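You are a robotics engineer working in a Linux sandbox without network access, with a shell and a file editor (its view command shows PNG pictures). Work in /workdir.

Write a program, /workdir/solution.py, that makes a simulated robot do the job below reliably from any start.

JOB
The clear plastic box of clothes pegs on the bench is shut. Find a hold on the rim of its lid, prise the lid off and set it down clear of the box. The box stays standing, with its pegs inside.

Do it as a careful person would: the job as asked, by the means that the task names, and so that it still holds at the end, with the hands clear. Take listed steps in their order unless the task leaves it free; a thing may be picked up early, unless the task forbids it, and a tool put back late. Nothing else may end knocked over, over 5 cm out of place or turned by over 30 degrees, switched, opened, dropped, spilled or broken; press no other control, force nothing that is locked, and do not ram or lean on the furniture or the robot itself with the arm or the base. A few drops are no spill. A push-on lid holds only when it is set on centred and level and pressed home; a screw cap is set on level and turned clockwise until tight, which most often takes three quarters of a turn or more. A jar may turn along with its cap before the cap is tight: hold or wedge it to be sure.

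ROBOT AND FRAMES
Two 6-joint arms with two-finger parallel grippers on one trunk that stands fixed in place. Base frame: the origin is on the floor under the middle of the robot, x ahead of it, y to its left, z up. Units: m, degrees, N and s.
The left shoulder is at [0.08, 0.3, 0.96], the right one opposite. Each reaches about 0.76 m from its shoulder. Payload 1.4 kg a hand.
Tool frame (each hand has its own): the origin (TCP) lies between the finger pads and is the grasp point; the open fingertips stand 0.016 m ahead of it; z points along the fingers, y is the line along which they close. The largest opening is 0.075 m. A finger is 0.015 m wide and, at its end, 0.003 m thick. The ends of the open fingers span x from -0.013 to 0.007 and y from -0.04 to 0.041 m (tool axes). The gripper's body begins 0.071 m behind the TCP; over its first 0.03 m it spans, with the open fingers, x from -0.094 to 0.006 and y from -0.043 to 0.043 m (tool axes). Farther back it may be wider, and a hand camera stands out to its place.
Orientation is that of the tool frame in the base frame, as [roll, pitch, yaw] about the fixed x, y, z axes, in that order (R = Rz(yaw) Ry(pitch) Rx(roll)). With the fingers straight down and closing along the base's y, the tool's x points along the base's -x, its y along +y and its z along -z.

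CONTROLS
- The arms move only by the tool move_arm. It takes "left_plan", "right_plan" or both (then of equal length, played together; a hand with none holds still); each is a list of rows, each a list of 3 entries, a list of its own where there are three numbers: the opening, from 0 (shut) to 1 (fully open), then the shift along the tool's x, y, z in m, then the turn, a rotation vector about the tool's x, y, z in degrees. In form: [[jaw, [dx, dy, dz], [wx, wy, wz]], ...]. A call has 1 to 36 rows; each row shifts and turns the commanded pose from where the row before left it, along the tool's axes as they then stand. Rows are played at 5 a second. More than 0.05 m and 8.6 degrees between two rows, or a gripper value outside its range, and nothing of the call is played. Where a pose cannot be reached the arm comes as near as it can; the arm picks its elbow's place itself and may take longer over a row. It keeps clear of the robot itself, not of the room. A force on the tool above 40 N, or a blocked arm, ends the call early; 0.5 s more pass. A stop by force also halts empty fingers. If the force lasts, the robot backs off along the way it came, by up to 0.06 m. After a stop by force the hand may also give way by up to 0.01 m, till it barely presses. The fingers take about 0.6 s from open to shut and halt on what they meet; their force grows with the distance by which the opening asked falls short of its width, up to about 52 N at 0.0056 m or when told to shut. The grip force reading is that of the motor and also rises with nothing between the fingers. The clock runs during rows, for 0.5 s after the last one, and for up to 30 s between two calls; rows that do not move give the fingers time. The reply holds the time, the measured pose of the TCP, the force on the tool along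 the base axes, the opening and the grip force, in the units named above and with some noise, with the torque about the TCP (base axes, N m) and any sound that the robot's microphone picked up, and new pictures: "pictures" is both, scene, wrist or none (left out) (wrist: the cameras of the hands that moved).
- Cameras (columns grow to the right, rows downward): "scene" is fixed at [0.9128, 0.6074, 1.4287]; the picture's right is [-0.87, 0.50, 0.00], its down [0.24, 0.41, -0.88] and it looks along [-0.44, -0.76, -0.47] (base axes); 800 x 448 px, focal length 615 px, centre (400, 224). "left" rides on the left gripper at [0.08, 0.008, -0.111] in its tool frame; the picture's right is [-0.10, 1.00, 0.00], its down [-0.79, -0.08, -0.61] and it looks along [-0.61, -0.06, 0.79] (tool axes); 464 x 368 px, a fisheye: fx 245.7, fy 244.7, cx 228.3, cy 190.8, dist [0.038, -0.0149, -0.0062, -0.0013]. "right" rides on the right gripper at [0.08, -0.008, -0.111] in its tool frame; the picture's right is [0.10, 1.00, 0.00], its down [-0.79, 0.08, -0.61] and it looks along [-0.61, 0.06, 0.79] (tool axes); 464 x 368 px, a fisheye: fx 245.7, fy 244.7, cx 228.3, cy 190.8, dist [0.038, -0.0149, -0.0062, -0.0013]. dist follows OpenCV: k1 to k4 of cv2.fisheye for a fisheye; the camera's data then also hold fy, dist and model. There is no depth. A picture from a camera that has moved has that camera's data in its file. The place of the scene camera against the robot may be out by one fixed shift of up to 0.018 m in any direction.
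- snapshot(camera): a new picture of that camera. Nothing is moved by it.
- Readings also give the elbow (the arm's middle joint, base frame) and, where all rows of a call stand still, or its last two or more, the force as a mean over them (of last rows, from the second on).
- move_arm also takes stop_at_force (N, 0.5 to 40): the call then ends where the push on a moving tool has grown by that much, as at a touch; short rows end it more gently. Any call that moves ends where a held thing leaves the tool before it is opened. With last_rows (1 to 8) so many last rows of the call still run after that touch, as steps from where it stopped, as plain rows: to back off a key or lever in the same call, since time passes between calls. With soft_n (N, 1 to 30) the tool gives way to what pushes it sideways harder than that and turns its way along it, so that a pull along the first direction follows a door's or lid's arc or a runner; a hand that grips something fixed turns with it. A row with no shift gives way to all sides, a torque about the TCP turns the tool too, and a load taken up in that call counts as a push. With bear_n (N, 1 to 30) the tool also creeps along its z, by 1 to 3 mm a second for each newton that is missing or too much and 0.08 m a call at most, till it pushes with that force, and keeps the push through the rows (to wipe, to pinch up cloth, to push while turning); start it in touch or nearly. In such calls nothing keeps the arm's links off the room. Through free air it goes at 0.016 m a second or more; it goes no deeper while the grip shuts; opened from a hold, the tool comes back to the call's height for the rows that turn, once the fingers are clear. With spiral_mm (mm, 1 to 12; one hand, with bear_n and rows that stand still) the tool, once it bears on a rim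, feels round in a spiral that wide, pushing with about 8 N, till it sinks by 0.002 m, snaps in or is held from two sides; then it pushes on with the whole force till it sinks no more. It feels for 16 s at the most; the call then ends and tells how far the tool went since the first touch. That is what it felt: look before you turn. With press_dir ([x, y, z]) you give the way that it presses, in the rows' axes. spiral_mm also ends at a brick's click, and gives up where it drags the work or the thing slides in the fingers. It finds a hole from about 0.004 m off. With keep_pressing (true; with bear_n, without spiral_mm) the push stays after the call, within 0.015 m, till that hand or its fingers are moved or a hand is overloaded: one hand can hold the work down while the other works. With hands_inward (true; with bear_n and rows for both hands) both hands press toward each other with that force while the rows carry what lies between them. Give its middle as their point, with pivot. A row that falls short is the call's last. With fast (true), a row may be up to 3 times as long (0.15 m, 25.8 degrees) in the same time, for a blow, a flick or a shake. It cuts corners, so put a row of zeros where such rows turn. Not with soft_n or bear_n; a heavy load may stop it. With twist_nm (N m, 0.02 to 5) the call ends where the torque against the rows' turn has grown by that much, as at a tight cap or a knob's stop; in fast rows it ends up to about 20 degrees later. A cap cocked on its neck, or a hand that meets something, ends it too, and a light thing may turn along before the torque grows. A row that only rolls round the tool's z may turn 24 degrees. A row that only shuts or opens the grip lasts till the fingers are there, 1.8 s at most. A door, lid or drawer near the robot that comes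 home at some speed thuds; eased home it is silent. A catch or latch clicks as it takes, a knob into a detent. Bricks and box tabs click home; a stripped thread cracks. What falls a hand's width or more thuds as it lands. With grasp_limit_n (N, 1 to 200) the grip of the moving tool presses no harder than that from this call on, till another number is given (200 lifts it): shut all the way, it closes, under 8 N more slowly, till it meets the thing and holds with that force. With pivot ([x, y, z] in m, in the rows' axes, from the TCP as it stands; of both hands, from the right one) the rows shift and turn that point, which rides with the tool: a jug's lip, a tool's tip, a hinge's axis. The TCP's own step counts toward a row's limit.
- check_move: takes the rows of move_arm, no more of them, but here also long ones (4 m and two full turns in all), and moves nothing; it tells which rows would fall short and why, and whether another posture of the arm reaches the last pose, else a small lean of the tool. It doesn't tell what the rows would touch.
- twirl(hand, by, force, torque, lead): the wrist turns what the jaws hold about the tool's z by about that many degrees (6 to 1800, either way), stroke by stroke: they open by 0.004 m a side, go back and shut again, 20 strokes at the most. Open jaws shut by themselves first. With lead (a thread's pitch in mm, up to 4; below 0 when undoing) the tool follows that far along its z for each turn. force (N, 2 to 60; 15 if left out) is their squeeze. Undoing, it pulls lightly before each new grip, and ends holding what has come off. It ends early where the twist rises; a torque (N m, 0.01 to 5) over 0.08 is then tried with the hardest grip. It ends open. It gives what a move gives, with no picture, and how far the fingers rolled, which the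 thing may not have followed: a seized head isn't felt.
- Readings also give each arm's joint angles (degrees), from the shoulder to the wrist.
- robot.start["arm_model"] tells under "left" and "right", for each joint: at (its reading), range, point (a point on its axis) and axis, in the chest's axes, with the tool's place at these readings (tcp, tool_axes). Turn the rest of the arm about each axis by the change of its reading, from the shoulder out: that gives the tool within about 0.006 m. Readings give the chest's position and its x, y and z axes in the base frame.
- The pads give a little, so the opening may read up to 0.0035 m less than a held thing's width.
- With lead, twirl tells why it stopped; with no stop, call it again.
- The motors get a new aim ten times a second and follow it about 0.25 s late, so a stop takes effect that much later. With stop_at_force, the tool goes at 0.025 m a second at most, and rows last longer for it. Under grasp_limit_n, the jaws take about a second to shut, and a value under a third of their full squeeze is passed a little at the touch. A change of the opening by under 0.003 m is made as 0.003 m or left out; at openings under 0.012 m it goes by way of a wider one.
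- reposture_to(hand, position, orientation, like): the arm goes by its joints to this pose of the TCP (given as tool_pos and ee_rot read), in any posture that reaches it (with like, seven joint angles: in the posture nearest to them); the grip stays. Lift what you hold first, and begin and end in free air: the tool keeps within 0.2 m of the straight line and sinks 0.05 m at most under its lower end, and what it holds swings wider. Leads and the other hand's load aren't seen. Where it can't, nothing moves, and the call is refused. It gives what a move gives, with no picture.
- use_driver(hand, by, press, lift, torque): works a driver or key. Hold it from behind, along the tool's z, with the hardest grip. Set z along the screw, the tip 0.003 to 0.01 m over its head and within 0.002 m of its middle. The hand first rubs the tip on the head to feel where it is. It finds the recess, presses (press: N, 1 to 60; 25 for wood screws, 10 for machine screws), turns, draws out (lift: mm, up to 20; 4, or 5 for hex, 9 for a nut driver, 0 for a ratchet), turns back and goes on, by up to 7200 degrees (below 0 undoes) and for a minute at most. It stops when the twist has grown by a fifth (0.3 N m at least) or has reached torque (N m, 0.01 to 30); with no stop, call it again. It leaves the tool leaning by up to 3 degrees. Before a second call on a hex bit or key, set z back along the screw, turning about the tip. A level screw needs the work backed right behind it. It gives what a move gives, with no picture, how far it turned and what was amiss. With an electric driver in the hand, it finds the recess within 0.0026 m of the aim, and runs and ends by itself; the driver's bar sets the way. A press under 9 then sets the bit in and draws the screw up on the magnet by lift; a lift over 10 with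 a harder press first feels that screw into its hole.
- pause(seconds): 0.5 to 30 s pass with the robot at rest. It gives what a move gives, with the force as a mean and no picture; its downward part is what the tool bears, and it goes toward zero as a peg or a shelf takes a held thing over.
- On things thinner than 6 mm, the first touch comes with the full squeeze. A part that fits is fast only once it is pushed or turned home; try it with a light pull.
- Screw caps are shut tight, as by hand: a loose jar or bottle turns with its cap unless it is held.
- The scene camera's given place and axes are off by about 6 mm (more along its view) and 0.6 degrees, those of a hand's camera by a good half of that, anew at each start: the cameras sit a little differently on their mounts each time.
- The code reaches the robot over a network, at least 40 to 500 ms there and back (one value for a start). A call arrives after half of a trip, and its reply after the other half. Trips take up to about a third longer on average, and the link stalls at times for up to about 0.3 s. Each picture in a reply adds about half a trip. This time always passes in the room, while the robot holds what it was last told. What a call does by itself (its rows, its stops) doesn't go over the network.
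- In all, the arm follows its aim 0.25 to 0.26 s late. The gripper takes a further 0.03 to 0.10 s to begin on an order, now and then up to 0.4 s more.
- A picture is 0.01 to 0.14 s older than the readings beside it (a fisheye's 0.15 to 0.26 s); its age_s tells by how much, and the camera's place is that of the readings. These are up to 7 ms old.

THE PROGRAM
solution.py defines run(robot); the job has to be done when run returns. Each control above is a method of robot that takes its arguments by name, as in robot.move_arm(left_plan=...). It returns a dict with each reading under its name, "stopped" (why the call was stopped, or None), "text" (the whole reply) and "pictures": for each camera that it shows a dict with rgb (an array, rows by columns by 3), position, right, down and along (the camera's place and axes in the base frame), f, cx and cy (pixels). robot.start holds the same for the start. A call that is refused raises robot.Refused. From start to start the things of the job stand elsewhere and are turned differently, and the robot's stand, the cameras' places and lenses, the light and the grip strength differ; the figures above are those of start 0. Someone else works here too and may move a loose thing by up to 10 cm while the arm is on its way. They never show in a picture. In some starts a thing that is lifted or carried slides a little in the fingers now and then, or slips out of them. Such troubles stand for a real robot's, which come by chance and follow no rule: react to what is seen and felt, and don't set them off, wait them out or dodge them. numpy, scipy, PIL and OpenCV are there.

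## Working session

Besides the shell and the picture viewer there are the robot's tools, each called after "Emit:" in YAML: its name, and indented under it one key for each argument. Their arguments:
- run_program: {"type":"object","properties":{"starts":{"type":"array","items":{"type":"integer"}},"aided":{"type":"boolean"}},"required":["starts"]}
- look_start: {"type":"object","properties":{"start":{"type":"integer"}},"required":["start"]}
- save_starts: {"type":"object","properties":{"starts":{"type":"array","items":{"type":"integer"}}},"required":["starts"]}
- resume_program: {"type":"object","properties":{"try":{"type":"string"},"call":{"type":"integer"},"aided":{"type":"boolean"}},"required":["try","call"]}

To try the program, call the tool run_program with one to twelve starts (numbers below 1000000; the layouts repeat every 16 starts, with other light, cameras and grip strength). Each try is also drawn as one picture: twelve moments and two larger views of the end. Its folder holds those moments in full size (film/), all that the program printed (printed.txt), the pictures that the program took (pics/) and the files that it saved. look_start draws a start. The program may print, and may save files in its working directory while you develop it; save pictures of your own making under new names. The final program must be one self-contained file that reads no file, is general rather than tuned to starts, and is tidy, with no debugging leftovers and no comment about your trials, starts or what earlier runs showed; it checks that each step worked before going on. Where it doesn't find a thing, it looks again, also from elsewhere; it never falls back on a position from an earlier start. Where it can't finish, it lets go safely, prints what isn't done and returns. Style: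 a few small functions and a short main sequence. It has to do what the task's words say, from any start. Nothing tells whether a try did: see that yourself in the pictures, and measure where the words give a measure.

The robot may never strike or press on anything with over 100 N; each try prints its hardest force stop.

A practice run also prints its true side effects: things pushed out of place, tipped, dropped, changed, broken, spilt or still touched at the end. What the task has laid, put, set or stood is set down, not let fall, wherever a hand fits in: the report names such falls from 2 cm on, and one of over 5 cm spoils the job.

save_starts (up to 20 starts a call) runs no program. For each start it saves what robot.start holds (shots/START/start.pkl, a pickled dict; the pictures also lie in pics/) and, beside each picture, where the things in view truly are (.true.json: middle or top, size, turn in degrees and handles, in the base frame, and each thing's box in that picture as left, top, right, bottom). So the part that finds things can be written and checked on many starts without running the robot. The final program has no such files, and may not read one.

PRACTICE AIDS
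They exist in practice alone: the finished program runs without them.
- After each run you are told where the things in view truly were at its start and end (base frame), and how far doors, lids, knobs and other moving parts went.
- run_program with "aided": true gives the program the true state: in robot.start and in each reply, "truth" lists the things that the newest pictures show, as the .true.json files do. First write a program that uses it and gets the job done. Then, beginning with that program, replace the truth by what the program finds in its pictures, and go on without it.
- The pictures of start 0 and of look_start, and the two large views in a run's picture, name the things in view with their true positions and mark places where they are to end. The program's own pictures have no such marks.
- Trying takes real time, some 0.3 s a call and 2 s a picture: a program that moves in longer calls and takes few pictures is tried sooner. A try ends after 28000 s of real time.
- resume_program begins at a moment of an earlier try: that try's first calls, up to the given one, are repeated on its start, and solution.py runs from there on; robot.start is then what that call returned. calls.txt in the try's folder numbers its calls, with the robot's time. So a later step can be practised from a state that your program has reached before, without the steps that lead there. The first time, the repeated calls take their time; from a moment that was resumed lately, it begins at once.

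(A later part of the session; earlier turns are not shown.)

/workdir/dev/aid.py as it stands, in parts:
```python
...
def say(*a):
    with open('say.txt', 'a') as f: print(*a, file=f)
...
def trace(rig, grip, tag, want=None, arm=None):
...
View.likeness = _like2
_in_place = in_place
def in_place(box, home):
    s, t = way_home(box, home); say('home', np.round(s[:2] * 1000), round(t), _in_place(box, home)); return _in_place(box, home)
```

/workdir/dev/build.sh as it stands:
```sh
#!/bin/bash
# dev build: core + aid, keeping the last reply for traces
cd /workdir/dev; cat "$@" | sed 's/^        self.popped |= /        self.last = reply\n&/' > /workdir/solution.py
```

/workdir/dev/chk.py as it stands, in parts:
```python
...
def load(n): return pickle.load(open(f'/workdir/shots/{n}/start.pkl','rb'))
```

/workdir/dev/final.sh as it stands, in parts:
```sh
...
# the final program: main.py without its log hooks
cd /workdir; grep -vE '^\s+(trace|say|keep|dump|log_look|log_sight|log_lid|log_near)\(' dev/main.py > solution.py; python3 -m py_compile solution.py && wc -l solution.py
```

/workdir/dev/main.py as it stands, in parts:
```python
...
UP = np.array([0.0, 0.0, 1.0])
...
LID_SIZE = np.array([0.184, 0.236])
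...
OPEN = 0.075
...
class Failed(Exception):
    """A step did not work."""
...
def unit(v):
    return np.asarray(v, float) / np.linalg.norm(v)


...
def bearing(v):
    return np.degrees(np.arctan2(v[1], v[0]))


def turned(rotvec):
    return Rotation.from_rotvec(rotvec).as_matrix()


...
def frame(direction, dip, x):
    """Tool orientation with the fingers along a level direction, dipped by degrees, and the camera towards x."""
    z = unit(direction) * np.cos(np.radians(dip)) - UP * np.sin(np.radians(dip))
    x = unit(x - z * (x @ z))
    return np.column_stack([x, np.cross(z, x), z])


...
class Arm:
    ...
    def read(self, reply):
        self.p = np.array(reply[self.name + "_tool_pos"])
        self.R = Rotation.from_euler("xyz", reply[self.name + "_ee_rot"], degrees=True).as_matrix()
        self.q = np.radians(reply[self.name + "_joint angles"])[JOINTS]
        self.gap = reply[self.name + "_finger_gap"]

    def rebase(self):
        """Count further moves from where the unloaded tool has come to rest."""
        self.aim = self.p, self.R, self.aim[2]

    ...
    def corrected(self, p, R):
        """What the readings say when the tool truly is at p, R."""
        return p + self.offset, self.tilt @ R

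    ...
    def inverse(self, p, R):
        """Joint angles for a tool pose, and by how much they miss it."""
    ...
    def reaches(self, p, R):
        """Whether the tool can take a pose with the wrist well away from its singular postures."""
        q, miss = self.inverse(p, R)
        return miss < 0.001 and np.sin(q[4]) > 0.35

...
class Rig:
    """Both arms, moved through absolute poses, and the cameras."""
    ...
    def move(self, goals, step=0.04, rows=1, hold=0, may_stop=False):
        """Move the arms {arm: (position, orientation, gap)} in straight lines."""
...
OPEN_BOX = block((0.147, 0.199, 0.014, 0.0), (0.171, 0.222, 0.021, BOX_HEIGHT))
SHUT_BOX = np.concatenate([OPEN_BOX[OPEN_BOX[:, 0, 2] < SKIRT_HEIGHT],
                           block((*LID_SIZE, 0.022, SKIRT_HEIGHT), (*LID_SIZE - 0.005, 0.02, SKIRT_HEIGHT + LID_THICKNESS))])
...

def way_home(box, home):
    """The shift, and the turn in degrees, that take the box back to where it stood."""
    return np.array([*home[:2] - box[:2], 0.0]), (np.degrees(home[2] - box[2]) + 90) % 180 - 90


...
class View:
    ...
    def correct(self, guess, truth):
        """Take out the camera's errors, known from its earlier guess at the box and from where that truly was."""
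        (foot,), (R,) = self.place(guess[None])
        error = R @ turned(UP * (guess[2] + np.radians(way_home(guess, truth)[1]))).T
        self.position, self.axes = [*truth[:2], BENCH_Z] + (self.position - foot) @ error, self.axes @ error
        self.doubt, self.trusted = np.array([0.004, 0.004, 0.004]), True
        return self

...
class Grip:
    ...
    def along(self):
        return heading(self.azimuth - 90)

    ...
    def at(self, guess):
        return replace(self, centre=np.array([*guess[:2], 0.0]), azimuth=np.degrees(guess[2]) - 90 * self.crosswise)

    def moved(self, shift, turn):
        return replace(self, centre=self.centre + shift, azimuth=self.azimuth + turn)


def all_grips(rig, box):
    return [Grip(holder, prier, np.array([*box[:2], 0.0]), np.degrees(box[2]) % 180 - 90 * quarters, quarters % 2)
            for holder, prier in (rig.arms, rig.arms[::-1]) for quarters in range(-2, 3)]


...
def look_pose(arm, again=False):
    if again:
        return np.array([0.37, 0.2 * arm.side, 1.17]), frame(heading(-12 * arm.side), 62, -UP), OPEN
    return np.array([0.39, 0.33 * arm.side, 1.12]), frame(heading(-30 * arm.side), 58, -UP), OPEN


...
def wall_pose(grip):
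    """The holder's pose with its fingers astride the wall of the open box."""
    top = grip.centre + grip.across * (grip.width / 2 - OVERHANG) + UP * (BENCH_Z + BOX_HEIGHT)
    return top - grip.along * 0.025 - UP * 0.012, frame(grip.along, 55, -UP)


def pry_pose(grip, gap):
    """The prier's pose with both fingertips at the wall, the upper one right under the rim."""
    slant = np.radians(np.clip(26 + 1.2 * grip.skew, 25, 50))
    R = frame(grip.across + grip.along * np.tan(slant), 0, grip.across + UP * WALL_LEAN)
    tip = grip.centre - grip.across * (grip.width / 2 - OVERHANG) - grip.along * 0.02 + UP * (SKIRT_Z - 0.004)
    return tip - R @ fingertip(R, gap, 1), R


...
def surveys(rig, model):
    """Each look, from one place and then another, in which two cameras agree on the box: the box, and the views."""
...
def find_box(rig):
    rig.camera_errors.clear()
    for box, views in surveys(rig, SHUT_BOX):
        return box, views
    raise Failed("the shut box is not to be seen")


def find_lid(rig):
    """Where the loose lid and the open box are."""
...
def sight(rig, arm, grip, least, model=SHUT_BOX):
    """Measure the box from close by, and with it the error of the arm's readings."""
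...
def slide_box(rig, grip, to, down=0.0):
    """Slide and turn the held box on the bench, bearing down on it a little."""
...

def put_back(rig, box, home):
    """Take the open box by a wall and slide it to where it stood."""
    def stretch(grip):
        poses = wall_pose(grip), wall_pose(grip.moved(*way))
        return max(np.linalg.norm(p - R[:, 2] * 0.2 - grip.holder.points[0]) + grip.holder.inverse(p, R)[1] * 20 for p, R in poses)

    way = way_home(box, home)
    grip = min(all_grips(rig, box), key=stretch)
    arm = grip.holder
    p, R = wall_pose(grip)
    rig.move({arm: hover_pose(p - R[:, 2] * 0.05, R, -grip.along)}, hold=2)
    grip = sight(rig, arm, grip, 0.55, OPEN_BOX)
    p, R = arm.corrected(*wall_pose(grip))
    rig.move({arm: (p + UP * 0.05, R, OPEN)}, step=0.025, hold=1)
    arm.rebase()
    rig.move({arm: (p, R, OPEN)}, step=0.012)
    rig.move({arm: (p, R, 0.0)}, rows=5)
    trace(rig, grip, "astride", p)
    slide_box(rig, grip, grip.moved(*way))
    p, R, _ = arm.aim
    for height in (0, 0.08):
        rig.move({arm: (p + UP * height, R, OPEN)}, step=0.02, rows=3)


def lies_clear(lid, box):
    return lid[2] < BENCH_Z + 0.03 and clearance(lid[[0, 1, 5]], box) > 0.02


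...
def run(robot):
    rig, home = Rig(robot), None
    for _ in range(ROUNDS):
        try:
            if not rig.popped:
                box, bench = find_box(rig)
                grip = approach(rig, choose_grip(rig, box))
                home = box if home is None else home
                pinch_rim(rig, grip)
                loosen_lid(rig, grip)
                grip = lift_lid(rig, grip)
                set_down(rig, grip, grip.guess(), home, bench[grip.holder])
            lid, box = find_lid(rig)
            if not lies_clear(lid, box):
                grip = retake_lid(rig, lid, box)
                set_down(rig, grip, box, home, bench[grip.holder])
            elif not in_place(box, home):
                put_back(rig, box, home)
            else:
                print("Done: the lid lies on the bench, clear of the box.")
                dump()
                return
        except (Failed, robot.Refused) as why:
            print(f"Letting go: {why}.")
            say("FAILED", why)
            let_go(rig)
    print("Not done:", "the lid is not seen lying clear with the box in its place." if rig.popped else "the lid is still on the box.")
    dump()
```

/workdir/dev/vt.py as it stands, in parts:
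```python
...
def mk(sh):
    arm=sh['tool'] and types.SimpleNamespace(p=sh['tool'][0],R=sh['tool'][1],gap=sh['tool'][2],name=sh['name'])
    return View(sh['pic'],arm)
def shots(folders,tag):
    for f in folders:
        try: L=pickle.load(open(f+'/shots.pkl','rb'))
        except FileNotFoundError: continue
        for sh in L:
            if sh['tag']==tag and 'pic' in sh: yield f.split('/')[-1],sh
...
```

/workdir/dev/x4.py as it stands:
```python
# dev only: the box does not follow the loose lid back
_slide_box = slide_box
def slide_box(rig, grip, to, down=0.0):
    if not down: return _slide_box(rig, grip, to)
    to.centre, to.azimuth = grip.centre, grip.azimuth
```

```bash
cd /workdir && python3 - <<'EOF'
s=open('dev/main.py').read()
def rep(a,b,n=1):
    global s
    assert s.count(a)==n,(a,s.count(a)); s=s.replace(a,b)
rep("return top - grip.along * 0.025 - UP * 0.012, frame(grip.along, 55, -UP)","return top - grip.along * (LID_SIZE[1 - grip.crosswise] / 2 - 0.07) - UP * 0.012, frame(grip.along, 28, -UP)")
a=s.index('def put_back'); b=s.index('def lies_clear')
s=s[:a]+'''def put_back(rig, box, home):
    """Take the open box by a wall and slide it to where it stood."""
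    way = way_home(box, home)
    grip = choose_wall(rig, box, way)
    arm = grip.holder
    grip = sight(rig, arm, grip, 0.5, OPEN_BOX)
    p, R = arm.corrected(*wall_pose(grip))
    rig.move({arm: (p + UP * 0.07, R, OPEN)}, hold=2)
    arm.rebase()
    rig.move({arm: (p, R, OPEN)}, step=0.012)
    rig.move({arm: (p, R, 0.0)}, rows=5)
    trace(rig, grip, f"astride {bearing(grip.along):.0f}", p)
    slide_box(rig, grip, grip.moved(*way))
    p, R, _ = arm.aim
    for height in (0, 0.07):
        rig.move({arm: (p + UP * height, R, OPEN)}, step=0.02, rows=3)


'''+s[b:]
rep('''def pry_pose(grip, gap):''','''def choose_wall(rig, box, way):
    """The grip on a wall that stays within reach, and most nearly in line with the arm, as the box goes its way home."""
    def awkwardness(grip):
        arm, poses = grip.holder, (wall_pose(grip), wall_pose(grip.moved(*way)))
        return max(20 * arm.inverse(p + UP * height, R)[1] - unit(p - arm.points[0]) @ R[:, 2]
                   for (p, R), height in product(poses, (0, 0.07)))

    return min((grip for grip in all_grips(rig, box) if grip.along[0] > 0), key=awkwardness)


def pry_pose(grip, gap):''')
open('dev/main.py','w').write(s)
EOF
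cat > dev/t29.py <<'EOF'
from vt import *
st=pickle.load(open('shots/0/start.pkl','rb')); rig=Rig(types.SimpleNamespace(start=st))
for a in rig.arms: a.q=a.inverse(*look_pose(a)[:2])[0]
rng=np.random.default_rng(0); bad=np.zeros(4,int); N=120; H=[]; t=time.time()
for i in range(N):
    home=np.array([rng.uniform(.54,.69),rng.uniform(-.15,.22),rng.uniform(0,np.pi)]); box=home+[rng.uniform(-.04,.02),rng.uniform(-.06,.06),rng.uniform(-.65,.65)]
    way=way_home(box,home); g=choose_wall(rig,box,way); p,R=wall_pose(g); p2,R2=wall_pose(g.moved(*way))
    poses=[(p+UP*.07,R),(p,R),(p2,R2),(p2+UP*.07,R2)]
    ok=[g.holder.reaches(*q) for q in poses]; H.append(bearing(g.along)); bad+=~np.array(ok)
    if not all(ok): print(np.round(box,2),g.holder.name,round(bearing(g.along)),[round(g.holder.inverse(*q)[1]*1000) for q in poses],np.degrees(g.holder.inverse(*poses[ok.index(False)])[0]).round())
print(bad,N,min(H),max(H),(time.time()-t)/N)
EOF
python3 dev/t29.py | tail -20; dev/build.sh main.py aid.py x4.py
```

```text
[0.67 0.02 2.75] left -22 [0, 0, 20, 38] [  9.  69.  25.  27.  60. -17.]
[0.62 0.08 2.53] right 55 [5, 0, 0, 0] [ 19.  68.   9.  45.  59. -18.]
[0.69 0.02 0.67] left -52 [39, 18, 0, 0] [  9.  70.   9.  44.  54. -22.]
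[0.66 0.09 0.61] left -55 [22, 0, 0, 0] [  2.  68.   9.  53.  45. -31.]
[0.68 0.07 2.38] left -43 [31, 10, 0, 0] [  4.  70.   9.  44.  56. -20.]
[ 0.63 -0.03  2.61] right 60 [13, 0, 0, 0] [  8.  59.  26.  44.  46. -30.]
[0.63 0.18 2.15] left 33 [0, 0, 0, 9] [ 31.  56.  24.  88. 152.  79.]
[0.62 0.09 0.81] right 46 [17, 0, 0, 0] [ 21.  60.  27.  32.  68. -12.]
[ 0.65 -0.    0.98] left -34 [0, 0, 0, 4] [  6.  64.  16.  45.  52. -24.]
[0.64 0.12 0.49] right 28 [2, 0, 0, 0] [27. 66. 14. 37. 89. -1.]
[0.63 0.17 2.21] right 37 [6, 0, 0, 9] [32. 70.  7. 40. 86. -2.]
[ 0.69  0.04 -0.07] right -4 [0, 0, 0, 2] [13. 66. 14. 38. 75. -8.]
[0.66 0.05 2.35] left -45 [21, 0, 0, 0] [  7.  72.   2.  48.  57. -20.]
[0.7  0.15 2.37] left -44 [50, 33, 0, 0] [ -3.  74.   2.  48.  50. -25.]
[10  3  1  5] 120 -55.16708252426595 60.896450397182264 0.0525890310605367
```

Emit:
run_program:
  starts: [9,20000,21,30,23]
  aided: true

```text
start 9: the program ran to its end; ended at 105 s after 64 calls; force stops 0; side effects: none; picture: runs/038_start9/film.png
truly, at the start (base frame, m): storage box middle [0.583, 0.19, 0.897], turned -33.0 degrees; peg jaw middle [0.516, 0.181, 0.844], turned to -0.0 degrees (shut 0.0, open 14.0); clothes peg middle [0.517, 0.174, 0.844], turned 53.0 degrees; peg jaw middle [0.569, 0.263, 0.844], turned to -0.0 degrees (shut 0.0, open 14.0); clothes peg middle [0.572, 0.256, 0.844], turned 60.0 degrees; peg jaw middle [0.537, 0.17, 0.844], turned to -0.0 degrees (shut 0.0, open 14.0); clothes peg middle [0.539, 0.164, 0.844], turned 60.0 degrees; peg jaw middle [0.586, 0.245, 0.844], turned to -0.0 degrees (shut 0.0, open 14.0); clothes peg middle [0.588, 0.238, 0.844], turned 58.0 degrees; peg jaw middle [0.559, 0.16, 0.844], turned to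 -0.0 degrees (shut 0.0, open 14.0); clothes peg middle [0.561, 0.153, 0.844], turned 58.0 degrees; peg jaw middle [0.608, 0.234, 0.844], turned to -0.0 degrees (shut 0.0, open 14.0); storage box lid middle [0.583, 0.19, 0.96], turned -33.0 degrees; clothes peg middle [0.61, 0.227, 0.844], turned 56.0 degrees; peg jaw middle [0.576, 0.142, 0.844], turned to -0.0 degrees (shut 0.0, open 14.0); peg jaw middle [0.63, 0.223, 0.844], turned to -0.0 degrees (shut 0.0, open 14.0)
truly, at the end (base frame, m): storage box middle [0.596, 0.192, 0.897], turned -32.0 degrees; peg jaw middle [0.53, 0.18, 0.844], turned to -0.0 degrees (shut 0.0, open 14.0); clothes peg middle [0.532, 0.173, 0.844], turned 56.0 degrees; peg jaw middle [0.552, 0.17, 0.844], turned to -0.0 degrees (shut 0.0, open 14.0); clothes peg middle [0.555, 0.163, 0.844], turned 63.0 degrees; peg jaw middle [0.581, 0.264, 0.844], turned to -0.0 degrees (shut 0.0, open 14.0); clothes peg middle [0.584, 0.257, 0.844], turned 62.0 degrees; peg jaw middle [0.574, 0.159, 0.844], turned to -0.0 degrees (shut 0.0, open 14.0); clothes peg middle [0.576, 0.152, 0.844], turned 60.0 degrees; peg jaw middle [0.598, 0.246, 0.844], turned to -0.0 degrees (shut 0.0, open 14.0); clothes peg middle [0.601, 0.24, 0.844], turned 59.0 degrees; peg jaw middle [0.591, 0.141, 0.844], turned to -0.0 degrees (shut 0.0, open 14.0); clothes peg middle [0.593, 0.134, 0.844], turned 58.0 degrees; peg jaw middle [0.621, 0.235, 0.844], turned to -0.0 degrees (shut 0.0, open 14.0); clothes peg middle [0.623, 0.229, 0.844], turned 58.0 degrees; peg jaw middle [0.613, 0.131, 0.844], turned to -0.0 degrees (shut 0.0, open 14.0)
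truly, parts that move: peg jaw turns from 0 (shut) to 14 (open) degrees: -0 at the start, -0 to -0 on the way, -0 at the end; peg jaw turns from 0 (shut) to 14 (open) degrees: -0 at the start, -0 to -0 on the way, -0 at the end; peg jaw turns from 0 (shut) to 14 (open) degrees: -0 at the start, -0 to -0 on the way, -0 at the end; peg jaw turns from 0 (shut) to 14 (open) degrees: -0 at the start, -0 to -0 on the way, -0 at the end; peg jaw turns from 0 (shut) to 14 (open) degrees: -0 at the start, -0 to -0 on the way, -0 at the end; peg jaw turns from 0 (shut) to 14 (open) degrees: -0 at the start, -0 to -0 on the way, -0 at the end; peg jaw turns from 0 (shut) to 14 (open) degrees: -0 at the start, -0 to -0 on the way, -0 at the end; peg jaw turns from 0 (shut) to 14 (open) degrees: -0 at the start, -0 to -0 on the way, -0 at the end
Done: the lid lies on the bench, clear of the box.

start 20000: the program ran to its end; ended at 95 s after 56 calls; force stops 0; side effects: none; picture: runs/038_start20000/film.png
truly, at the start (base frame, m): storage box middle [0.609, -0.072, 0.897], turned 122.0 degrees; peg jaw middle [0.591, -0.144, 0.844], turned to -0.0 degrees (shut 0.0, open 14.0); clothes peg middle [0.591, -0.137, 0.844], turned -145.0 degrees; peg jaw middle [0.583, -0.12, 0.844], turned to -0.0 degrees (shut 0.0, open 14.0); clothes peg middle [0.584, -0.113, 0.844], turned -147.0 degrees; peg jaw middle [0.568, -0.101, 0.844], turned to -0.0 degrees (shut 0.0, open 14.0); clothes peg middle [0.569, -0.094, 0.844], turned -149.0 degrees; peg jaw middle [0.552, -0.082, 0.844], turned to -0.0 degrees (shut 0.0, open 14.0); clothes peg middle [0.554, -0.075, 0.844], turned -151.0 degrees; peg jaw middle [0.545, -0.059, 0.844], turned to -0.0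 degrees (shut 0.0, open 14.0); clothes peg middle [0.546, -0.052, 0.844], turned -153.0 degrees; storage box lid middle [0.609, -0.072, 0.96], turned 122.0 degrees; peg jaw middle [0.674, -0.092, 0.844], turned to -0.0 degrees (shut 0.0, open 14.0); peg jaw middle [0.659, -0.074, 0.844], turned to -0.0 degrees (shut 0.0, open 14.0); clothes peg middle [0.675, -0.086, 0.844], turned -152.0 degrees; clothes peg middle [0.66, -0.067, 0.844], turned -145.0 degrees
truly, at the end (base frame, m): storage box middle [0.616, -0.056, 0.897], turned 121.0 degrees; storage box lid middle [0.589, 0.249, 0.842], turned 178.0 degrees; peg jaw middle [0.595, -0.126, 0.844], turned to -0.0 degrees (shut 0.0, open 14.0); clothes peg middle [0.596, -0.119, 0.844], turned -146.0 degrees; peg jaw middle [0.588, -0.101, 0.844], turned to -0.0 degrees (shut 0.0, open 14.0); clothes peg middle [0.589, -0.094, 0.844], turned -149.0 degrees; peg jaw middle [0.572, -0.082, 0.844], turned to -0.0 degrees (shut 0.0, open 14.0); clothes peg middle [0.573, -0.075, 0.844], turned -150.0 degrees; peg jaw middle [0.557, -0.061, 0.844], turned to -0.0 degrees (shut 0.0, open 14.0); clothes peg middle [0.558, -0.054, 0.844], turned -153.0 degrees; peg jaw middle [0.55, -0.039, 0.844], turned to -0.0 degrees (shut 0.0, open 14.0); clothes peg middle [0.552, -0.032, 0.844], turned -154.0 degrees
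truly, parts that move: peg jaw turns from 0 (shut) to 14 (open) degrees: -0 at the start, -0 to -0 on the way, -0 at the end; peg jaw turns from 0 (shut) to 14 (open) degrees: -0 at the start, -0 to -0 on the way, -0 at the end; peg jaw turns from 0 (shut) to 14 (open) degrees: -0 at the start, -0 to -0 on the way, -0 at the end; peg jaw turns from 0 (shut) to 14 (open) degrees: -0 at the start, -0 to -0 on the way, -0 at the end; peg jaw turns from 0 (shut) to 14 (open) degrees: -0 at the start, -0 to -0 on the way, -0 at the end; peg jaw turns from 0 (shut) to 14 (open) degrees: -0 at the start, -0 to -0 on the way, -0 at the end; peg jaw turns from 0 (shut) to 14 (open) degrees: -0 at the start, -0 to -0 on the way, -0 at the end; peg jaw turns from 0 (shut) to 14 (open) degrees: -0 at the start, -0 to -0 on the way, -0 at the end
Done: the lid lies on the bench, clear of the box.

start 21: the program ran to its end; ended at 95 s after 56 calls; force stops 0; side effects: none; picture: runs/038_start21/film.png
truly, at the start (base frame, m): storage box middle [0.583, -0.004, 0.897], turned -119.0 degrees; peg jaw middle [0.57, 0.063, 0.844], turned to -0.0 degrees (shut 0.0, open 14.0); clothes peg middle [0.563, 0.06, 0.844], turned -33.0 degrees; clothes peg middle [0.518, -0.025, 0.844], turned -32.0 degrees; clothes peg middle [0.596, -0.069, 0.844], turned -34.0 degrees; peg jaw middle [0.56, 0.041, 0.844], turned to -0.0 degrees (shut 0.0, open 14.0); peg jaw middle [0.525, -0.023, 0.844], turned to -0.0 degrees (shut 0.0, open 14.0); clothes peg middle [0.554, 0.038, 0.844], turned -26.0 degrees; peg jaw middle [0.602, -0.067, 0.844], turned to -0.0 degrees (shut 0.0, open 14.0); peg jaw middle [0.551, 0.018, 0.844], turned to -0.0 degrees (shut 0.0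, open 14.0); clothes peg middle [0.544, 0.015, 0.844], turned -28.0 degrees; clothes peg middle [0.527, -0.002, 0.844], turned -30.0 degrees; peg jaw middle [0.534, 0.0, 0.844], turned to -0.0 degrees (shut 0.0, open 14.0); clothes peg middle [0.613, -0.051, 0.844], turned -32.0 degrees; peg jaw middle [0.619, -0.049, 0.844], turned to -0.0 degrees (shut 0.0, open 14.0); clothes peg middle [0.622, -0.028, 0.844], turned -30.0 degrees
truly, at the end (base frame, m): storage box middle [0.591, -0.011, 0.897], turned -113.0 degrees; storage box lid middle [0.625, -0.327, 0.842], turned 179.0 degrees; clothes peg middle [0.526, -0.04, 0.844], turned -26.0 degrees; peg jaw middle [0.532, -0.037, 0.844], turned to -0.0 degrees (shut 0.0, open 14.0); clothes peg middle [0.608, -0.076, 0.844], turned -28.0 degrees; peg jaw middle [0.614, -0.073, 0.844], turned to -0.0 degrees (shut 0.0, open 14.0); clothes peg middle [0.533, -0.015, 0.844], turned -25.0 degrees; peg jaw middle [0.569, 0.054, 0.844], turned to -0.0 degrees (shut 0.0, open 14.0); clothes peg middle [0.563, 0.051, 0.844], turned -27.0 degrees; peg jaw middle [0.54, -0.012, 0.844], turned to -0.0 degrees (shut 0.0, open 14.0)
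truly, parts that move: peg jaw turns from 0 (shut) to 14 (open) degrees: -0 at the start, -0 to -0 on the way, -0 at the end; peg jaw turns from 0 (shut) to 14 (open) degrees: -0 at the start, -0 to -0 on the way, -0 at the end; peg jaw turns from 0 (shut) to 14 (open) degrees: -0 at the start, -0 to -0 on the way, -0 at the end; peg jaw turns from 0 (shut) to 14 (open) degrees: -0 at the start, -0 to -0 on the way, -0 at the end; peg jaw turns from 0 (shut) to 14 (open) degrees: -0 at the start, -0 to -0 on the way, -0 at the end; peg jaw turns from 0 (shut) to 14 (open) degrees: -0 at the start, -0 to -0 on the way, -0 at the end; peg jaw turns from 0 (shut) to 14 (open) degrees: -0 at the start, -0 to -0 on the way, -0 at the end; peg jaw turns from 0 (shut) to 14 (open) degrees: -0 at the start, -0 to -0 on the way, -0 at the end
Done: the lid lies on the bench, clear of the box.

start 30: the program ran to its end; ended at 98 s after 61 calls; force stops 0; side effects: peg box was pushed out of place; picture: runs/038_start30/film.png
truly, at the start (base frame, m): storage box middle [0.605, -0.108, 0.897], turned -38.0 degrees; clothes peg middle [0.538, -0.119, 0.844], turned 49.0 degrees; peg jaw middle [0.537, -0.112, 0.844], turned to -0.0 degrees (shut 0.0, open 14.0); peg jaw middle [0.557, -0.124, 0.844], turned to -0.0 degrees (shut 0.0, open 14.0); clothes peg middle [0.559, -0.131, 0.844], turned 56.0 degrees; peg jaw middle [0.594, -0.156, 0.844], turned to -0.0 degrees (shut 0.0, open 14.0); peg jaw middle [0.578, -0.136, 0.844], turned to -0.0 degrees (shut 0.0, open 14.0); clothes peg middle [0.58, -0.143, 0.844], turned 54.0 degrees; clothes peg middle [0.595, -0.163, 0.844], turned 52.0 degrees; peg jaw middle [0.615, -0.168, 0.844], turned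 to -0.0 degrees (shut 0.0, open 14.0); clothes peg middle [0.616, -0.175, 0.844], turned 50.0 degrees; storage box lid middle [0.605, -0.108, 0.96], turned -38.0 degrees; peg jaw middle [0.612, -0.054, 0.844], turned to -0.0 degrees (shut 0.0, open 14.0); clothes peg middle [0.614, -0.061, 0.844], turned 53.0 degrees; clothes peg middle [0.599, -0.041, 0.844], turned 55.0 degrees; peg jaw middle [0.633, -0.066, 0.844], turned to -0.0 degrees (shut 0.0, open 14.0)
truly, at the end (base frame, m): storage box middle [0.572, -0.149, 0.897], turned -46.0 degrees; peg jaw middle [0.556, -0.196, 0.844], turned to -0.0 degrees (shut 0.0, open 14.0); clothes peg middle [0.557, -0.203, 0.844], turned 44.0 degrees; clothes peg middle [0.506, -0.151, 0.844], turned 41.0 degrees; clothes peg middle [0.525, -0.166, 0.844], turned 48.0 degrees; peg jaw middle [0.524, -0.159, 0.844], turned to -0.0 degrees (shut 0.0, open 14.0); peg jaw middle [0.506, -0.144, 0.844], turned to -0.0 degrees (shut 0.0, open 14.0); clothes peg middle [0.544, -0.181, 0.844], turned 46.0 degrees; peg jaw middle [0.544, -0.174, 0.844], turned to -0.0 degrees (shut 0.0, open 14.0); peg jaw middle [0.576, -0.212, 0.844], turned to -0.0 degrees (shut 0.0, open 14.0); clothes peg middle [0.576, -0.219, 0.844], turned 42.0 degrees; storage box lid middle [0.597, -0.427, 0.842], turned -88.0 degrees; clothes peg middle [0.592, -0.105, 0.844], turned 45.0 degrees; peg jaw middle [0.591, -0.098, 0.844], turned to -0.0 degrees (shut 0.0, open 14.0); clothes peg middle [0.61, -0.121, 0.844], turned 42.0 degrees; peg jaw middle [0.641, -0.152, 0.844], turned to -0.0 degrees (shut 0.0, open 14.0)
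truly, parts that move: peg jaw turns from 0 (shut) to 14 (open) degrees: -0 at the start, -0 to -0 on the way, -0 at the end; peg jaw turns from 0 (shut) to 14 (open) degrees: -0 at the start, -0 to -0 on the way, -0 at the end; peg jaw turns from 0 (shut) to 14 (open) degrees: -0 at the start, -0 to -0 on the way, -0 at the end; peg jaw turns from 0 (shut) to 14 (open) degrees: -0 at the start, -0 to -0 on the way, -0 at the end; peg jaw turns from 0 (shut) to 14 (open) degrees: -0 at the start, -0 to -0 on the way, -0 at the end; peg jaw turns from 0 (shut) to 14 (open) degrees: -0 at the start, -0 to -0 on the way, -0 at the end; peg jaw turns from 0 (shut) to 14 (open) degrees: -0 at the start, -0 to -0 on the way, -0 at the end; peg jaw turns from 0 (shut) to 14 (open) degrees: -0 at the start, -0 to -0 on the way, -0 at the end
Done: the lid lies on the bench, clear of the box.

start 23: the program ran to its end; ended at 71 s after 43 calls; force stops 0; side effects: none; picture: runs/038_start23/film.png
truly, at the start (base frame, m): storage box middle [0.665, -0.1, 0.897], turned -93.0 degrees; clothes peg middle [0.616, -0.148, 0.844], turned -6.0 degrees; peg jaw middle [0.621, -0.143, 0.844], turned to -0.0 degrees (shut 0.0, open 14.0); clothes peg middle [0.614, -0.123, 0.844], turned -4.0 degrees; peg jaw middle [0.619, -0.118, 0.844], turned to -0.0 degrees (shut 0.0, open 14.0); clothes peg middle [0.622, -0.1, 0.844], turned -1.0 degrees; peg jaw middle [0.627, -0.094, 0.844], turned to -0.0 degrees (shut 0.0, open 14.0); clothes peg middle [0.62, -0.075, 0.844], turned 1.0 degrees; peg jaw middle [0.625, -0.07, 0.844], turned to -0.0 degrees (shut 0.0, open 14.0); clothes peg middle [0.618, -0.051, 0.844], turned -6.0 degrees; peg jaw middle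 [0.624, -0.046, 0.844], turned to -0.0 degrees (shut 0.0, open 14.0); storage box lid middle [0.665, -0.1, 0.96], turned -93.0 degrees; clothes peg middle [0.705, -0.152, 0.844], turned -8.0 degrees; peg jaw middle [0.71, -0.148, 0.844], turned to -0.0 degrees (shut 0.0, open 14.0); clothes peg middle [0.712, -0.129, 0.844], turned -6.0 degrees; peg jaw middle [0.717, -0.124, 0.844], turned to -0.0 degrees (shut 0.0, open 14.0)
truly, at the end (base frame, m): storage box middle [0.63, -0.097, 0.897], turned -95.0 degrees; clothes peg middle [0.58, -0.144, 0.844], turned -7.0 degrees; peg jaw middle [0.585, -0.139, 0.844], turned to -0.0 degrees (shut 0.0, open 14.0); storage box lid middle [0.645, 0.225, 0.842], turned -2.0 degrees; clothes peg middle [0.579, -0.119, 0.844], turned -5.0 degrees; peg jaw middle [0.584, -0.114, 0.844], turned to -0.0 degrees (shut 0.0, open 14.0); clothes peg middle [0.587, -0.095, 0.844], turned -3.0 degrees; peg jaw middle [0.592, -0.09, 0.844], turned to -0.0 degrees (shut 0.0, open 14.0); clothes peg middle [0.587, -0.07, 0.844], turned -1.0 degrees; peg jaw middle [0.591, -0.065, 0.844], turned to -0.0 degrees (shut 0.0, open 14.0); clothes peg middle [0.669, -0.151, 0.844], turned -10.0 degrees; peg jaw middle [0.674, -0.147, 0.844], turned to -0.0 degrees (shut 0.0, open 14.0); clothes peg middle [0.585, -0.046, 0.844], turned -8.0 degrees
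truly, parts that move: peg jaw turns from 0 (shut) to 14 (open) degrees: -0 at the start, -0 to -0 on the way, -0 at the end; peg jaw turns from 0 (shut) to 14 (open) degrees: -0 at the start, -0 to -0 on the way, -0 at the end; peg jaw turns from 0 (shut) to 14 (open) degrees: -0 at the start, -0 to -0 on the way, -0 at the end; peg jaw turns from 0 (shut) to 14 (open) degrees: -0 at the start, -0 to -0 on the way, -0 at the end; peg jaw turns from 0 (shut) to 14 (open) degrees: -0 at the start, -0 to -0 on the way, -0 at the end; peg jaw turns from 0 (shut) to 14 (open) degrees: -0 at the start, -0 to -0 on the way, -0 at the end; peg jaw turns from 0 (shut) to 14 (open) degrees: -0 at the start, -0 to -0 on the way, -0 at the end; peg jaw turns from 0 (shut) to 14 (open) degrees: -0 at the start, -0 to -0 on the way, -0 at the end
Done: the lid lies on the bench, clear of the box.
```

```bash
cd /workdir && for d in runs/038_*; do echo == $d; grep -E "^(look|lid|home|sight|astride|slid|FAILED)" $d/say.txt | sed 's/lid \[.*scene/scene/; s/ tilt\[[^]]*\] dz[-0-9]*//g' | tr -s ' ' | cut -c1-150 | awk 'NR==1 || NR>4'; done
```

```text
== runs/038_start20000
look box [609, -72, 897] 122 t0 scene s0.89 e[-8. 2.] -0.5 | left s0.80 e[ 8. 12.] 1.9 | right s0.79 e[-0. 5.] 2.2
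look box [604, -59, 897] 88 t0 scene s0.74 e[-13. -1.] -0.2 | left s0.73 e[-9. 1.] -1.4 | right s0.66 e[-9. 5.] 0.7
lid [586. 251. 838.] yaw 176 t1 s0.86 clear 0.097
home [ 10. -11.] 34 False
sight right s0.72 e[ 9. 20.] 2.8
astride 1 gap 2.0 off [6. 0. 7.] box [603, -45, 897] 87 t0 
slid 34 [ 10. -11.] w0.184 right gap 1.7 box [616, -56, 897] 121 t0 
look box [616, -56, 897] 121 t0 scene s0.69 e[-15. -0.] -0.0 | left s0.77 e[-12. 6.] -0.7 | right s0.65 e[-12. -4.] 0.4
lid [588. 252. 837.] yaw 176 t1 s0.92 clear 0.040
home [ -3. -21.] 1 True
== runs/038_start21
look box [583, -4, 897] -119 t0 scene s0.73 e[-14. -1.] -0.6 | left s0.74 e[14. 11.] 2.9 | right s0.80 e[ 26. -13.] -3.5
look box [581, -3, 897] -94 t0 scene s0.64 e[22. -3.] -2.5 | left s0.70 e[ 24. -17.] -6.4 | right s0.74 e[ 24. -14.] -5.2
lid [ 631. -347. 835.] yaw 176 t1 s0.75 clear 0.107
home [4. 0.] -23 False
sight left s0.71 e[9. 1.] 1.9
astride -2 gap 2.2 off [ 6. -2. 8.] box [584, -8, 897] -92 t0 
slid -23 [4. 0.] w0.184 left gap 2.2 box [591, -11, 897] -113 t0 
look box [591, -11, 897] -113 t0 scene s0.62 e[ 24. -11.] -3.1 | left s0.68 e[ 23. -14.] -6.9 | right s0.70 e[ 22. -16.] -3.6
lid [ 631. -344. 836.] yaw 176 t0 s0.79 clear 0.067
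home [-4. 10.] -6 True
== runs/038_start23
look box [665, -100, 897] -93 t0 scene s0.36 e[47. 13.] -89.6 | left s0.71 e[ -8. -16.] -0.9 | right s0.75 e[ 5. -8.] 0.6
look box [630, -97, 897] -95 t0 scene s0.35 e[184. 254.] -74.3 | left s0.70 e[ 3. -5.] -0.1 | right s0.64 e[ 4. -6.] 0.0
lid [659. 218. 832.] yaw 175 t4 s0.60 clear 0.111
home [37. -6.] 3 True
== runs/038_start30
look box [605, -108, 897] -38 t0 scene s0.34 e[147. 212.] 6.3 | left s0.69 e[-19. -17.] -10.9 | right s0.78 e[-3. 11.] 3.9
sight left s0.67 e[-16. -7.] -2.2
look box [596, -109, 897] -9 t0 scene s0.37 e[165. 220.] 82.4 | left s0.69 e[-17. -25.] -5.8 | right s0.78 e[-2. 8.] 3.9
lid [ 609. -422. 837.] yaw 95 t3 s0.63 clear 0.097
home [-12. -26.] -38 False
sight left s0.68 e[-15. -24.] -5.6
astride -15 gap 2.6 off [ 6. -4. 10.] box [594, -124, 901] -11 t2 
slid -38 [-12. -26.] w0.236 left gap 2.6 box [573, -155, 897] -48 t0 
look box [572, -149, 897] -46 t0 scene s0.37 e[200. 240.] 21.0 | left s0.70 e[-2. 12.] 4.5 | right s0.72 e[-6. 2.] 3.4
lid [ 613. -422. 837.] yaw 97 t6 s0.55 clear 0.041
home [15. 19.] -1 True
== runs/038_start9
look box [583, 190, 897] -33 t0 scene s0.31 e[ 3. -32.] -13.6 | left s0.82 e[ 6. 11.] 2.8 | right s0.77 e[11. 6.] 1.5
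look box [587, 134, 897] -71 t0 scene s0.37 e[143. -50.] 87.1 | left s0.71 e[ 3. 16.] 3.0 | right s0.62 e[-17. 179.] -0.3
look box [587, 134, 897] -71 t0 scene s0.48 e[-14. -0.] 0.6 | left s0.81 e[-6. 9.] 2.9 | right s0.60 e[-26. 86.] 0.5
lid [635. 508. 834.] yaw 148 t2 s0.99 clear 0.087
home [ 8. 58.] 38 False
sight left s0.81 e[-6. 6.] 3.0
astride 22 gap 2.6 off [ 5. -6. 3.] box [592, 136, 899] -69 t2 
slid 38 [ 8. 58.] w0.184 left gap 2.6 box [596, 192, 898] -32 t1 
look box [596, 192, 897] -32 t0 scene s0.36 e[ 136. -106.] 48.4 | left s0.75 e[ 4. 14.] 3.3 | right s0.64 e[-8. 15.] 17.1
look box [596, 192, 897] -32 t0 scene s0.56 e[-23. 0.] -0.7 | left s0.74 e[-8. 8.] 3.3 | right s0.60 e[ 12. -10.] -6.3
lid [633. 505. 839.] yaw 148 t1 s0.52 clear 0.048
home [1. 1.] -2 True
```

```bash
cd /workdir; grep -E "^(look|lid|home|sight|astride|slid|FAILED|before)" runs/038_start30/say.txt | sed 's/lid \[.*scene/scene/' | tr -s ' ' | cut -c1-230; sed -n '/^def surveys/,/^def sight/p' dev/main.py
```

```text
look box [605, -108, 897] -38 t0 scene s0.34 e[147. 212.] 6.3 tilt[ 0.7 -0.2] dz-15 | left s0.69 e[-19. -17.] -10.9 tilt[ 0.1 -1.6] dz-9 | right s0.78 e[-3. 11.] 3.9 tilt[-1.2 -2.2] dz0
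look box [605, -108, 897] -38 t0 scene s0.58 e[ 5. -13.] -0.8 tilt[-0.1 -0.8] dz2 | left s0.81 e[-24. -20.] -5.2 tilt[-0.3 -3.1] dz-10 | right s0.79 e[-6. 7.] 2.7 tilt[ 0.9 -1.6] dz1
sight right s0.88 e[-3. 7.] 0.3 tilt[-1.9 -2.9] dz14
slid 20 [0. 0.] w0.236 right gap 12.8 box [609, -105, 899] -17 t2 lid [611, -106, 962] -17 t2 
sight left s0.67 e[-16. -7.] -2.2 tilt[ 0.3 -6.3] dz-4
before right s0.63 e[-6. 1.] 2.6 tilt[-0. -0.7] dz18
look box [596, -109, 897] -9 t0 scene s0.37 e[165. 220.] 82.4 tilt[ 0.6 -0.1] dz-11 | left s0.69 e[-17. -25.] -5.8 tilt[ 1.2 -1.7] dz-2 | right s0.78 e[-2. 8.] 3.9 tilt[-1. -1.9] dz4
lid [ 609. -422. 837.] yaw 95 t3 s0.63 clear 0.097
home [-12. -26.] -38 False
sight left s0.68 e[-15. -24.] -5.6 tilt[ 1.2 -1.2] dz2
astride -15 gap 2.6 off [ 6. -4. 10.] box [594, -124, 901] -11 t2 
slid -38 [-12. -26.] w0.236 left gap 2.6 box [573, -155, 897] -48 t0 
look box [572, -149, 897] -46 t0 scene s0.37 e[200. 240.] 21.0 tilt[0.2 0.2] dz-9 | left s0.70 e[-2. 12.] 4.5 tilt[-0.1 -0.1] dz3 | right s0.72 e[-6. 2.] 3.4 tilt[ 0.1 -0.2] dz6
lid [ 613. -422. 837.] yaw 97 t6 s0.55 clear 0.041
home [15. 19.] -1 True
def surveys(rig, model):
    """Each look, from one place and then another, in which two cameras agree on the box: the box, and the views."""
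    for again in (False, True):
        views, errors = look(rig, again), rig.camera_errors.setdefault(again, {})
        for arm, error in errors.items():
            views[arm].correct(*error)
        found = {arm: view.search(model) for arm, view in views.items()}
        log_look(list(views.values()), list(found.values()))
        for box, best in sorted(found.values(), key=lambda f: -f[1]):
            agreed = {arm: (guess, score) for arm, (guess, score) in found.items()
                      if np.linalg.norm(guess[:2] - box[:2]) < 0.05 and abs(np.sin(guess[2] - box[2])) < 0.2}
            if best > 0.6 and len(agreed) > 1:
                for arm, (guess, score) in agreed.items():
                    if score > 0.6 and arm not in errors:
                        errors[arm] = guess, box
                        views[arm].correct(guess, box)
                yield box, views
                break


def find_box(rig):
    rig.camera_errors.clear()
    for box, views in surveys(rig, SHUT_BOX):
        return box, views
    raise Failed("the shut box is not to be seen")


def find_lid(rig):
    """Where the loose lid and the open box are."""
    for box, views in surveys(rig, OPEN_BOX):
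        lid, score = search_lid([view for view in views.values() if view.trusted], box)
        log_lid(lid, score, box)
        if score > 0.38:
            return lid, box
    raise Failed("the lid and the open box are not to be seen")


def sight(rig, arm, grip, least, model=SHUT_BOX):
```

```bash
cd /workdir && python3 - <<'EOF'
s=open('dev/main.py').read()
def rep(a,b,n=1):
    global s
    assert s.count(a)==n,(a,s.count(a)); s=s.replace(a,b)
rep('''def way_home(box, home):
    """The shift, and the turn in degrees, that take the box back to where it stood."""
    return np.array([*home[:2] - box[:2], 0.0]), (np.degrees(home[2] - box[2]) + 90) % 180 - 90
''','''def way(box, to):
    """The shift and the least turn (x, y, yaw) that take the box from one place to another."""
    return np.array([*to[:2] - box[:2], (to[2] - box[2] + np.pi / 2) % np.pi - np.pi / 2])


def near(box, other, metres, degrees):
    x, y, yaw = way(box, other)
    return np.hypot(x, y) < metres and abs(yaw) < np.radians(degrees)
''')
rep("turned(UP * (guess[2] + np.radians(way_home(guess, truth)[1]))).T","turned(UP * (guess[2] + way(guess, truth)[2])).T")
rep('''    def moved(self, shift, turn):
        return replace(self, centre=self.centre + shift, azimuth=self.azimuth + turn)
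''','''    def moved(self, by):
        return self.at(self.guess()[:3] + by)
''')
rep("def choose_wall(rig, box, way):","def choose_wall(rig, box, home):")
rep("most nearly in line with the arm, as the box goes its way home.","most nearly in line with the arm, as the box is slid home.")
rep("wall_pose(grip.moved(*way)))","wall_pose(grip.moved(way(box, home))))")
rep('''    way = way_home(box, home)
    grip = choose_wall(rig, box, way)
''','''    grip = choose_wall(rig, box, home)
''')
rep("grip.moved(*way))","grip.moved(way(box, home)))")
rep('''

def in_place(box, home):
    shift, turn = way_home(box, home)
    return np.linalg.norm(shift) / 0.045 + abs(turn) / 35 < 1 and abs(turn) < 20
''','')
rep("elif not in_place(box, home):","elif not near(box, home, 0.032, 20):")
rep('''            agreed = {arm: (guess, score) for arm, (guess, score) in found.items()
                      if np.linalg.norm(guess[:2] - box[:2]) < 0.05 and abs(np.sin(guess[2] - box[2])) < 0.2}
            if best > 0.6 and len(agreed) > 1:
                for arm, (guess, score) in agreed.items():
                    if score > 0.6 and arm not in errors:
                        errors[arm] = guess, box
                        views[arm].correct(guess, box)
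                yield box, views
                break
''','''            agreed = [arm for arm in views if near(found[arm][0], box, 0.05, 16)]
            sure = {arm: found[arm][0] for arm in agreed if found[arm][1] > 0.6}
            if best > 0.6 and len(agreed) > 1:
                box = box[:3] + np.mean([way(box, guess) for guess in sure.values()], axis=0)
                for arm in sure.keys() - errors.keys():
                    errors[arm] = sure[arm], box
                    views[arm].correct(*errors[arm])
                yield box, views
                break
''')
rep('''def find_box(rig):
    rig.camera_errors.clear()
''','''def find_box(rig):
''')
rep('''            lid, box = find_lid(rig)
''','''            lid, box = find_lid(rig)
            say("home", np.round(way(box, home) * [1000, 1000, 57.3]))
''')
open('dev/main.py','w').write(s)
t=open('dev/aid.py').read(); t=t[:t.index('_in_place = in_place')]; open('dev/aid.py','w').write(t)
EOF
cat > dev/t30.py <<'EOF'
# replay the surveys of earlier tries: the measured way home against the true one
from vt import *
import main
from multiprocessing import Pool
main.log_look=lambda *a:None
def one(f):
    L=[sh for _,sh in shots([f],'look')]; L=[L[i:i+3] for i in range(0,len(L),3)]
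    if len(L)!=2 or 'box' not in L[0][0]['truth'] and 0: return None
    rig=types.SimpleNamespace(camera_errors={}); out=[]
    for shs,model in zip(L,(SHUT_BOX,OPEN_BOX)):
        main.look=lambda rig,again: {sh['name']:mk(sh) for sh in shs} if not again else (_ for _ in ()).throw(Failed())
        try: out.append(next(surveys(rig,model))[0])
        except Failed: return f,None
    return f,out
if __name__=='__main__':
    F=sorted(glob.glob('runs/03[567]_*'))
    with Pool(2) as p: R=[r for r in p.map(one,F) if r]
    for f,o in R: print(f[5:],o and (np.round(o[0]*[1000,1000,57.3]).tolist(), np.round(way(*o)*[1000,1000,57.3]).tolist()))
EOF
OMP_NUM_THREADS=1 python3 dev/t30.py
```

```text
035_start20000 ([609.0, -66.0, 123.0], [-10.0, 4.0, -9.0])
035_start20001 ([614.0, 7.0, 165.0], [-3.0, -5.0, 5.0])
035_start20002 ([602.0, 166.0, 106.0], [-5.0, -15.0, -6.0])
035_start20003 ([566.0, -76.0, 169.0], [-13.0, 0.0, 3.0])
035_start20004 ([593.0, -80.0, 114.0], [-4.0, 6.0, -6.0])
035_start20005 ([601.0, -10.0, 60.0], [-3.0, -0.0, 8.0])
035_start20006 ([604.0, -12.0, 112.0], [-1.0, -7.0, -6.0])
035_start20007 ([668.0, -104.0, 87.0], [-14.0, -10.0, -6.0])
036_start20008 ([577.0, 37.0, 13.0], [-6.0, 5.0, -4.0])
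036_start20009 ([589.0, 203.0, 148.0], [-1.0, -26.0, -22.0])
036_start20010 ([625.0, -56.0, 98.0], [-3.0, 1.0, -7.0])
036_start20011 ([663.0, -82.0, 92.0], [-18.0, -10.0, -5.0])
036_start20012 ([600.0, 50.0, 30.0], [-4.0, -10.0, -13.0])
036_start20013 ([602.0, 138.0, -4.0], [1.0, -6.0, 5.0])
036_start20014 ([594.0, -114.0, 140.0], [-3.0, 17.0, 13.0])
036_start20015 ([563.0, 27.0, -0.0], [-13.0, 5.0, 2.0])
037_start20000 ([608.0, -64.0, 123.0], [-8.0, -13.0, -13.0])
037_start21 ([591.0, -4.0, 60.0], [-6.0, 8.0, 7.0])
037_start9 ([590.0, 198.0, 149.0], [25.0, -26.0, -28.0])
```

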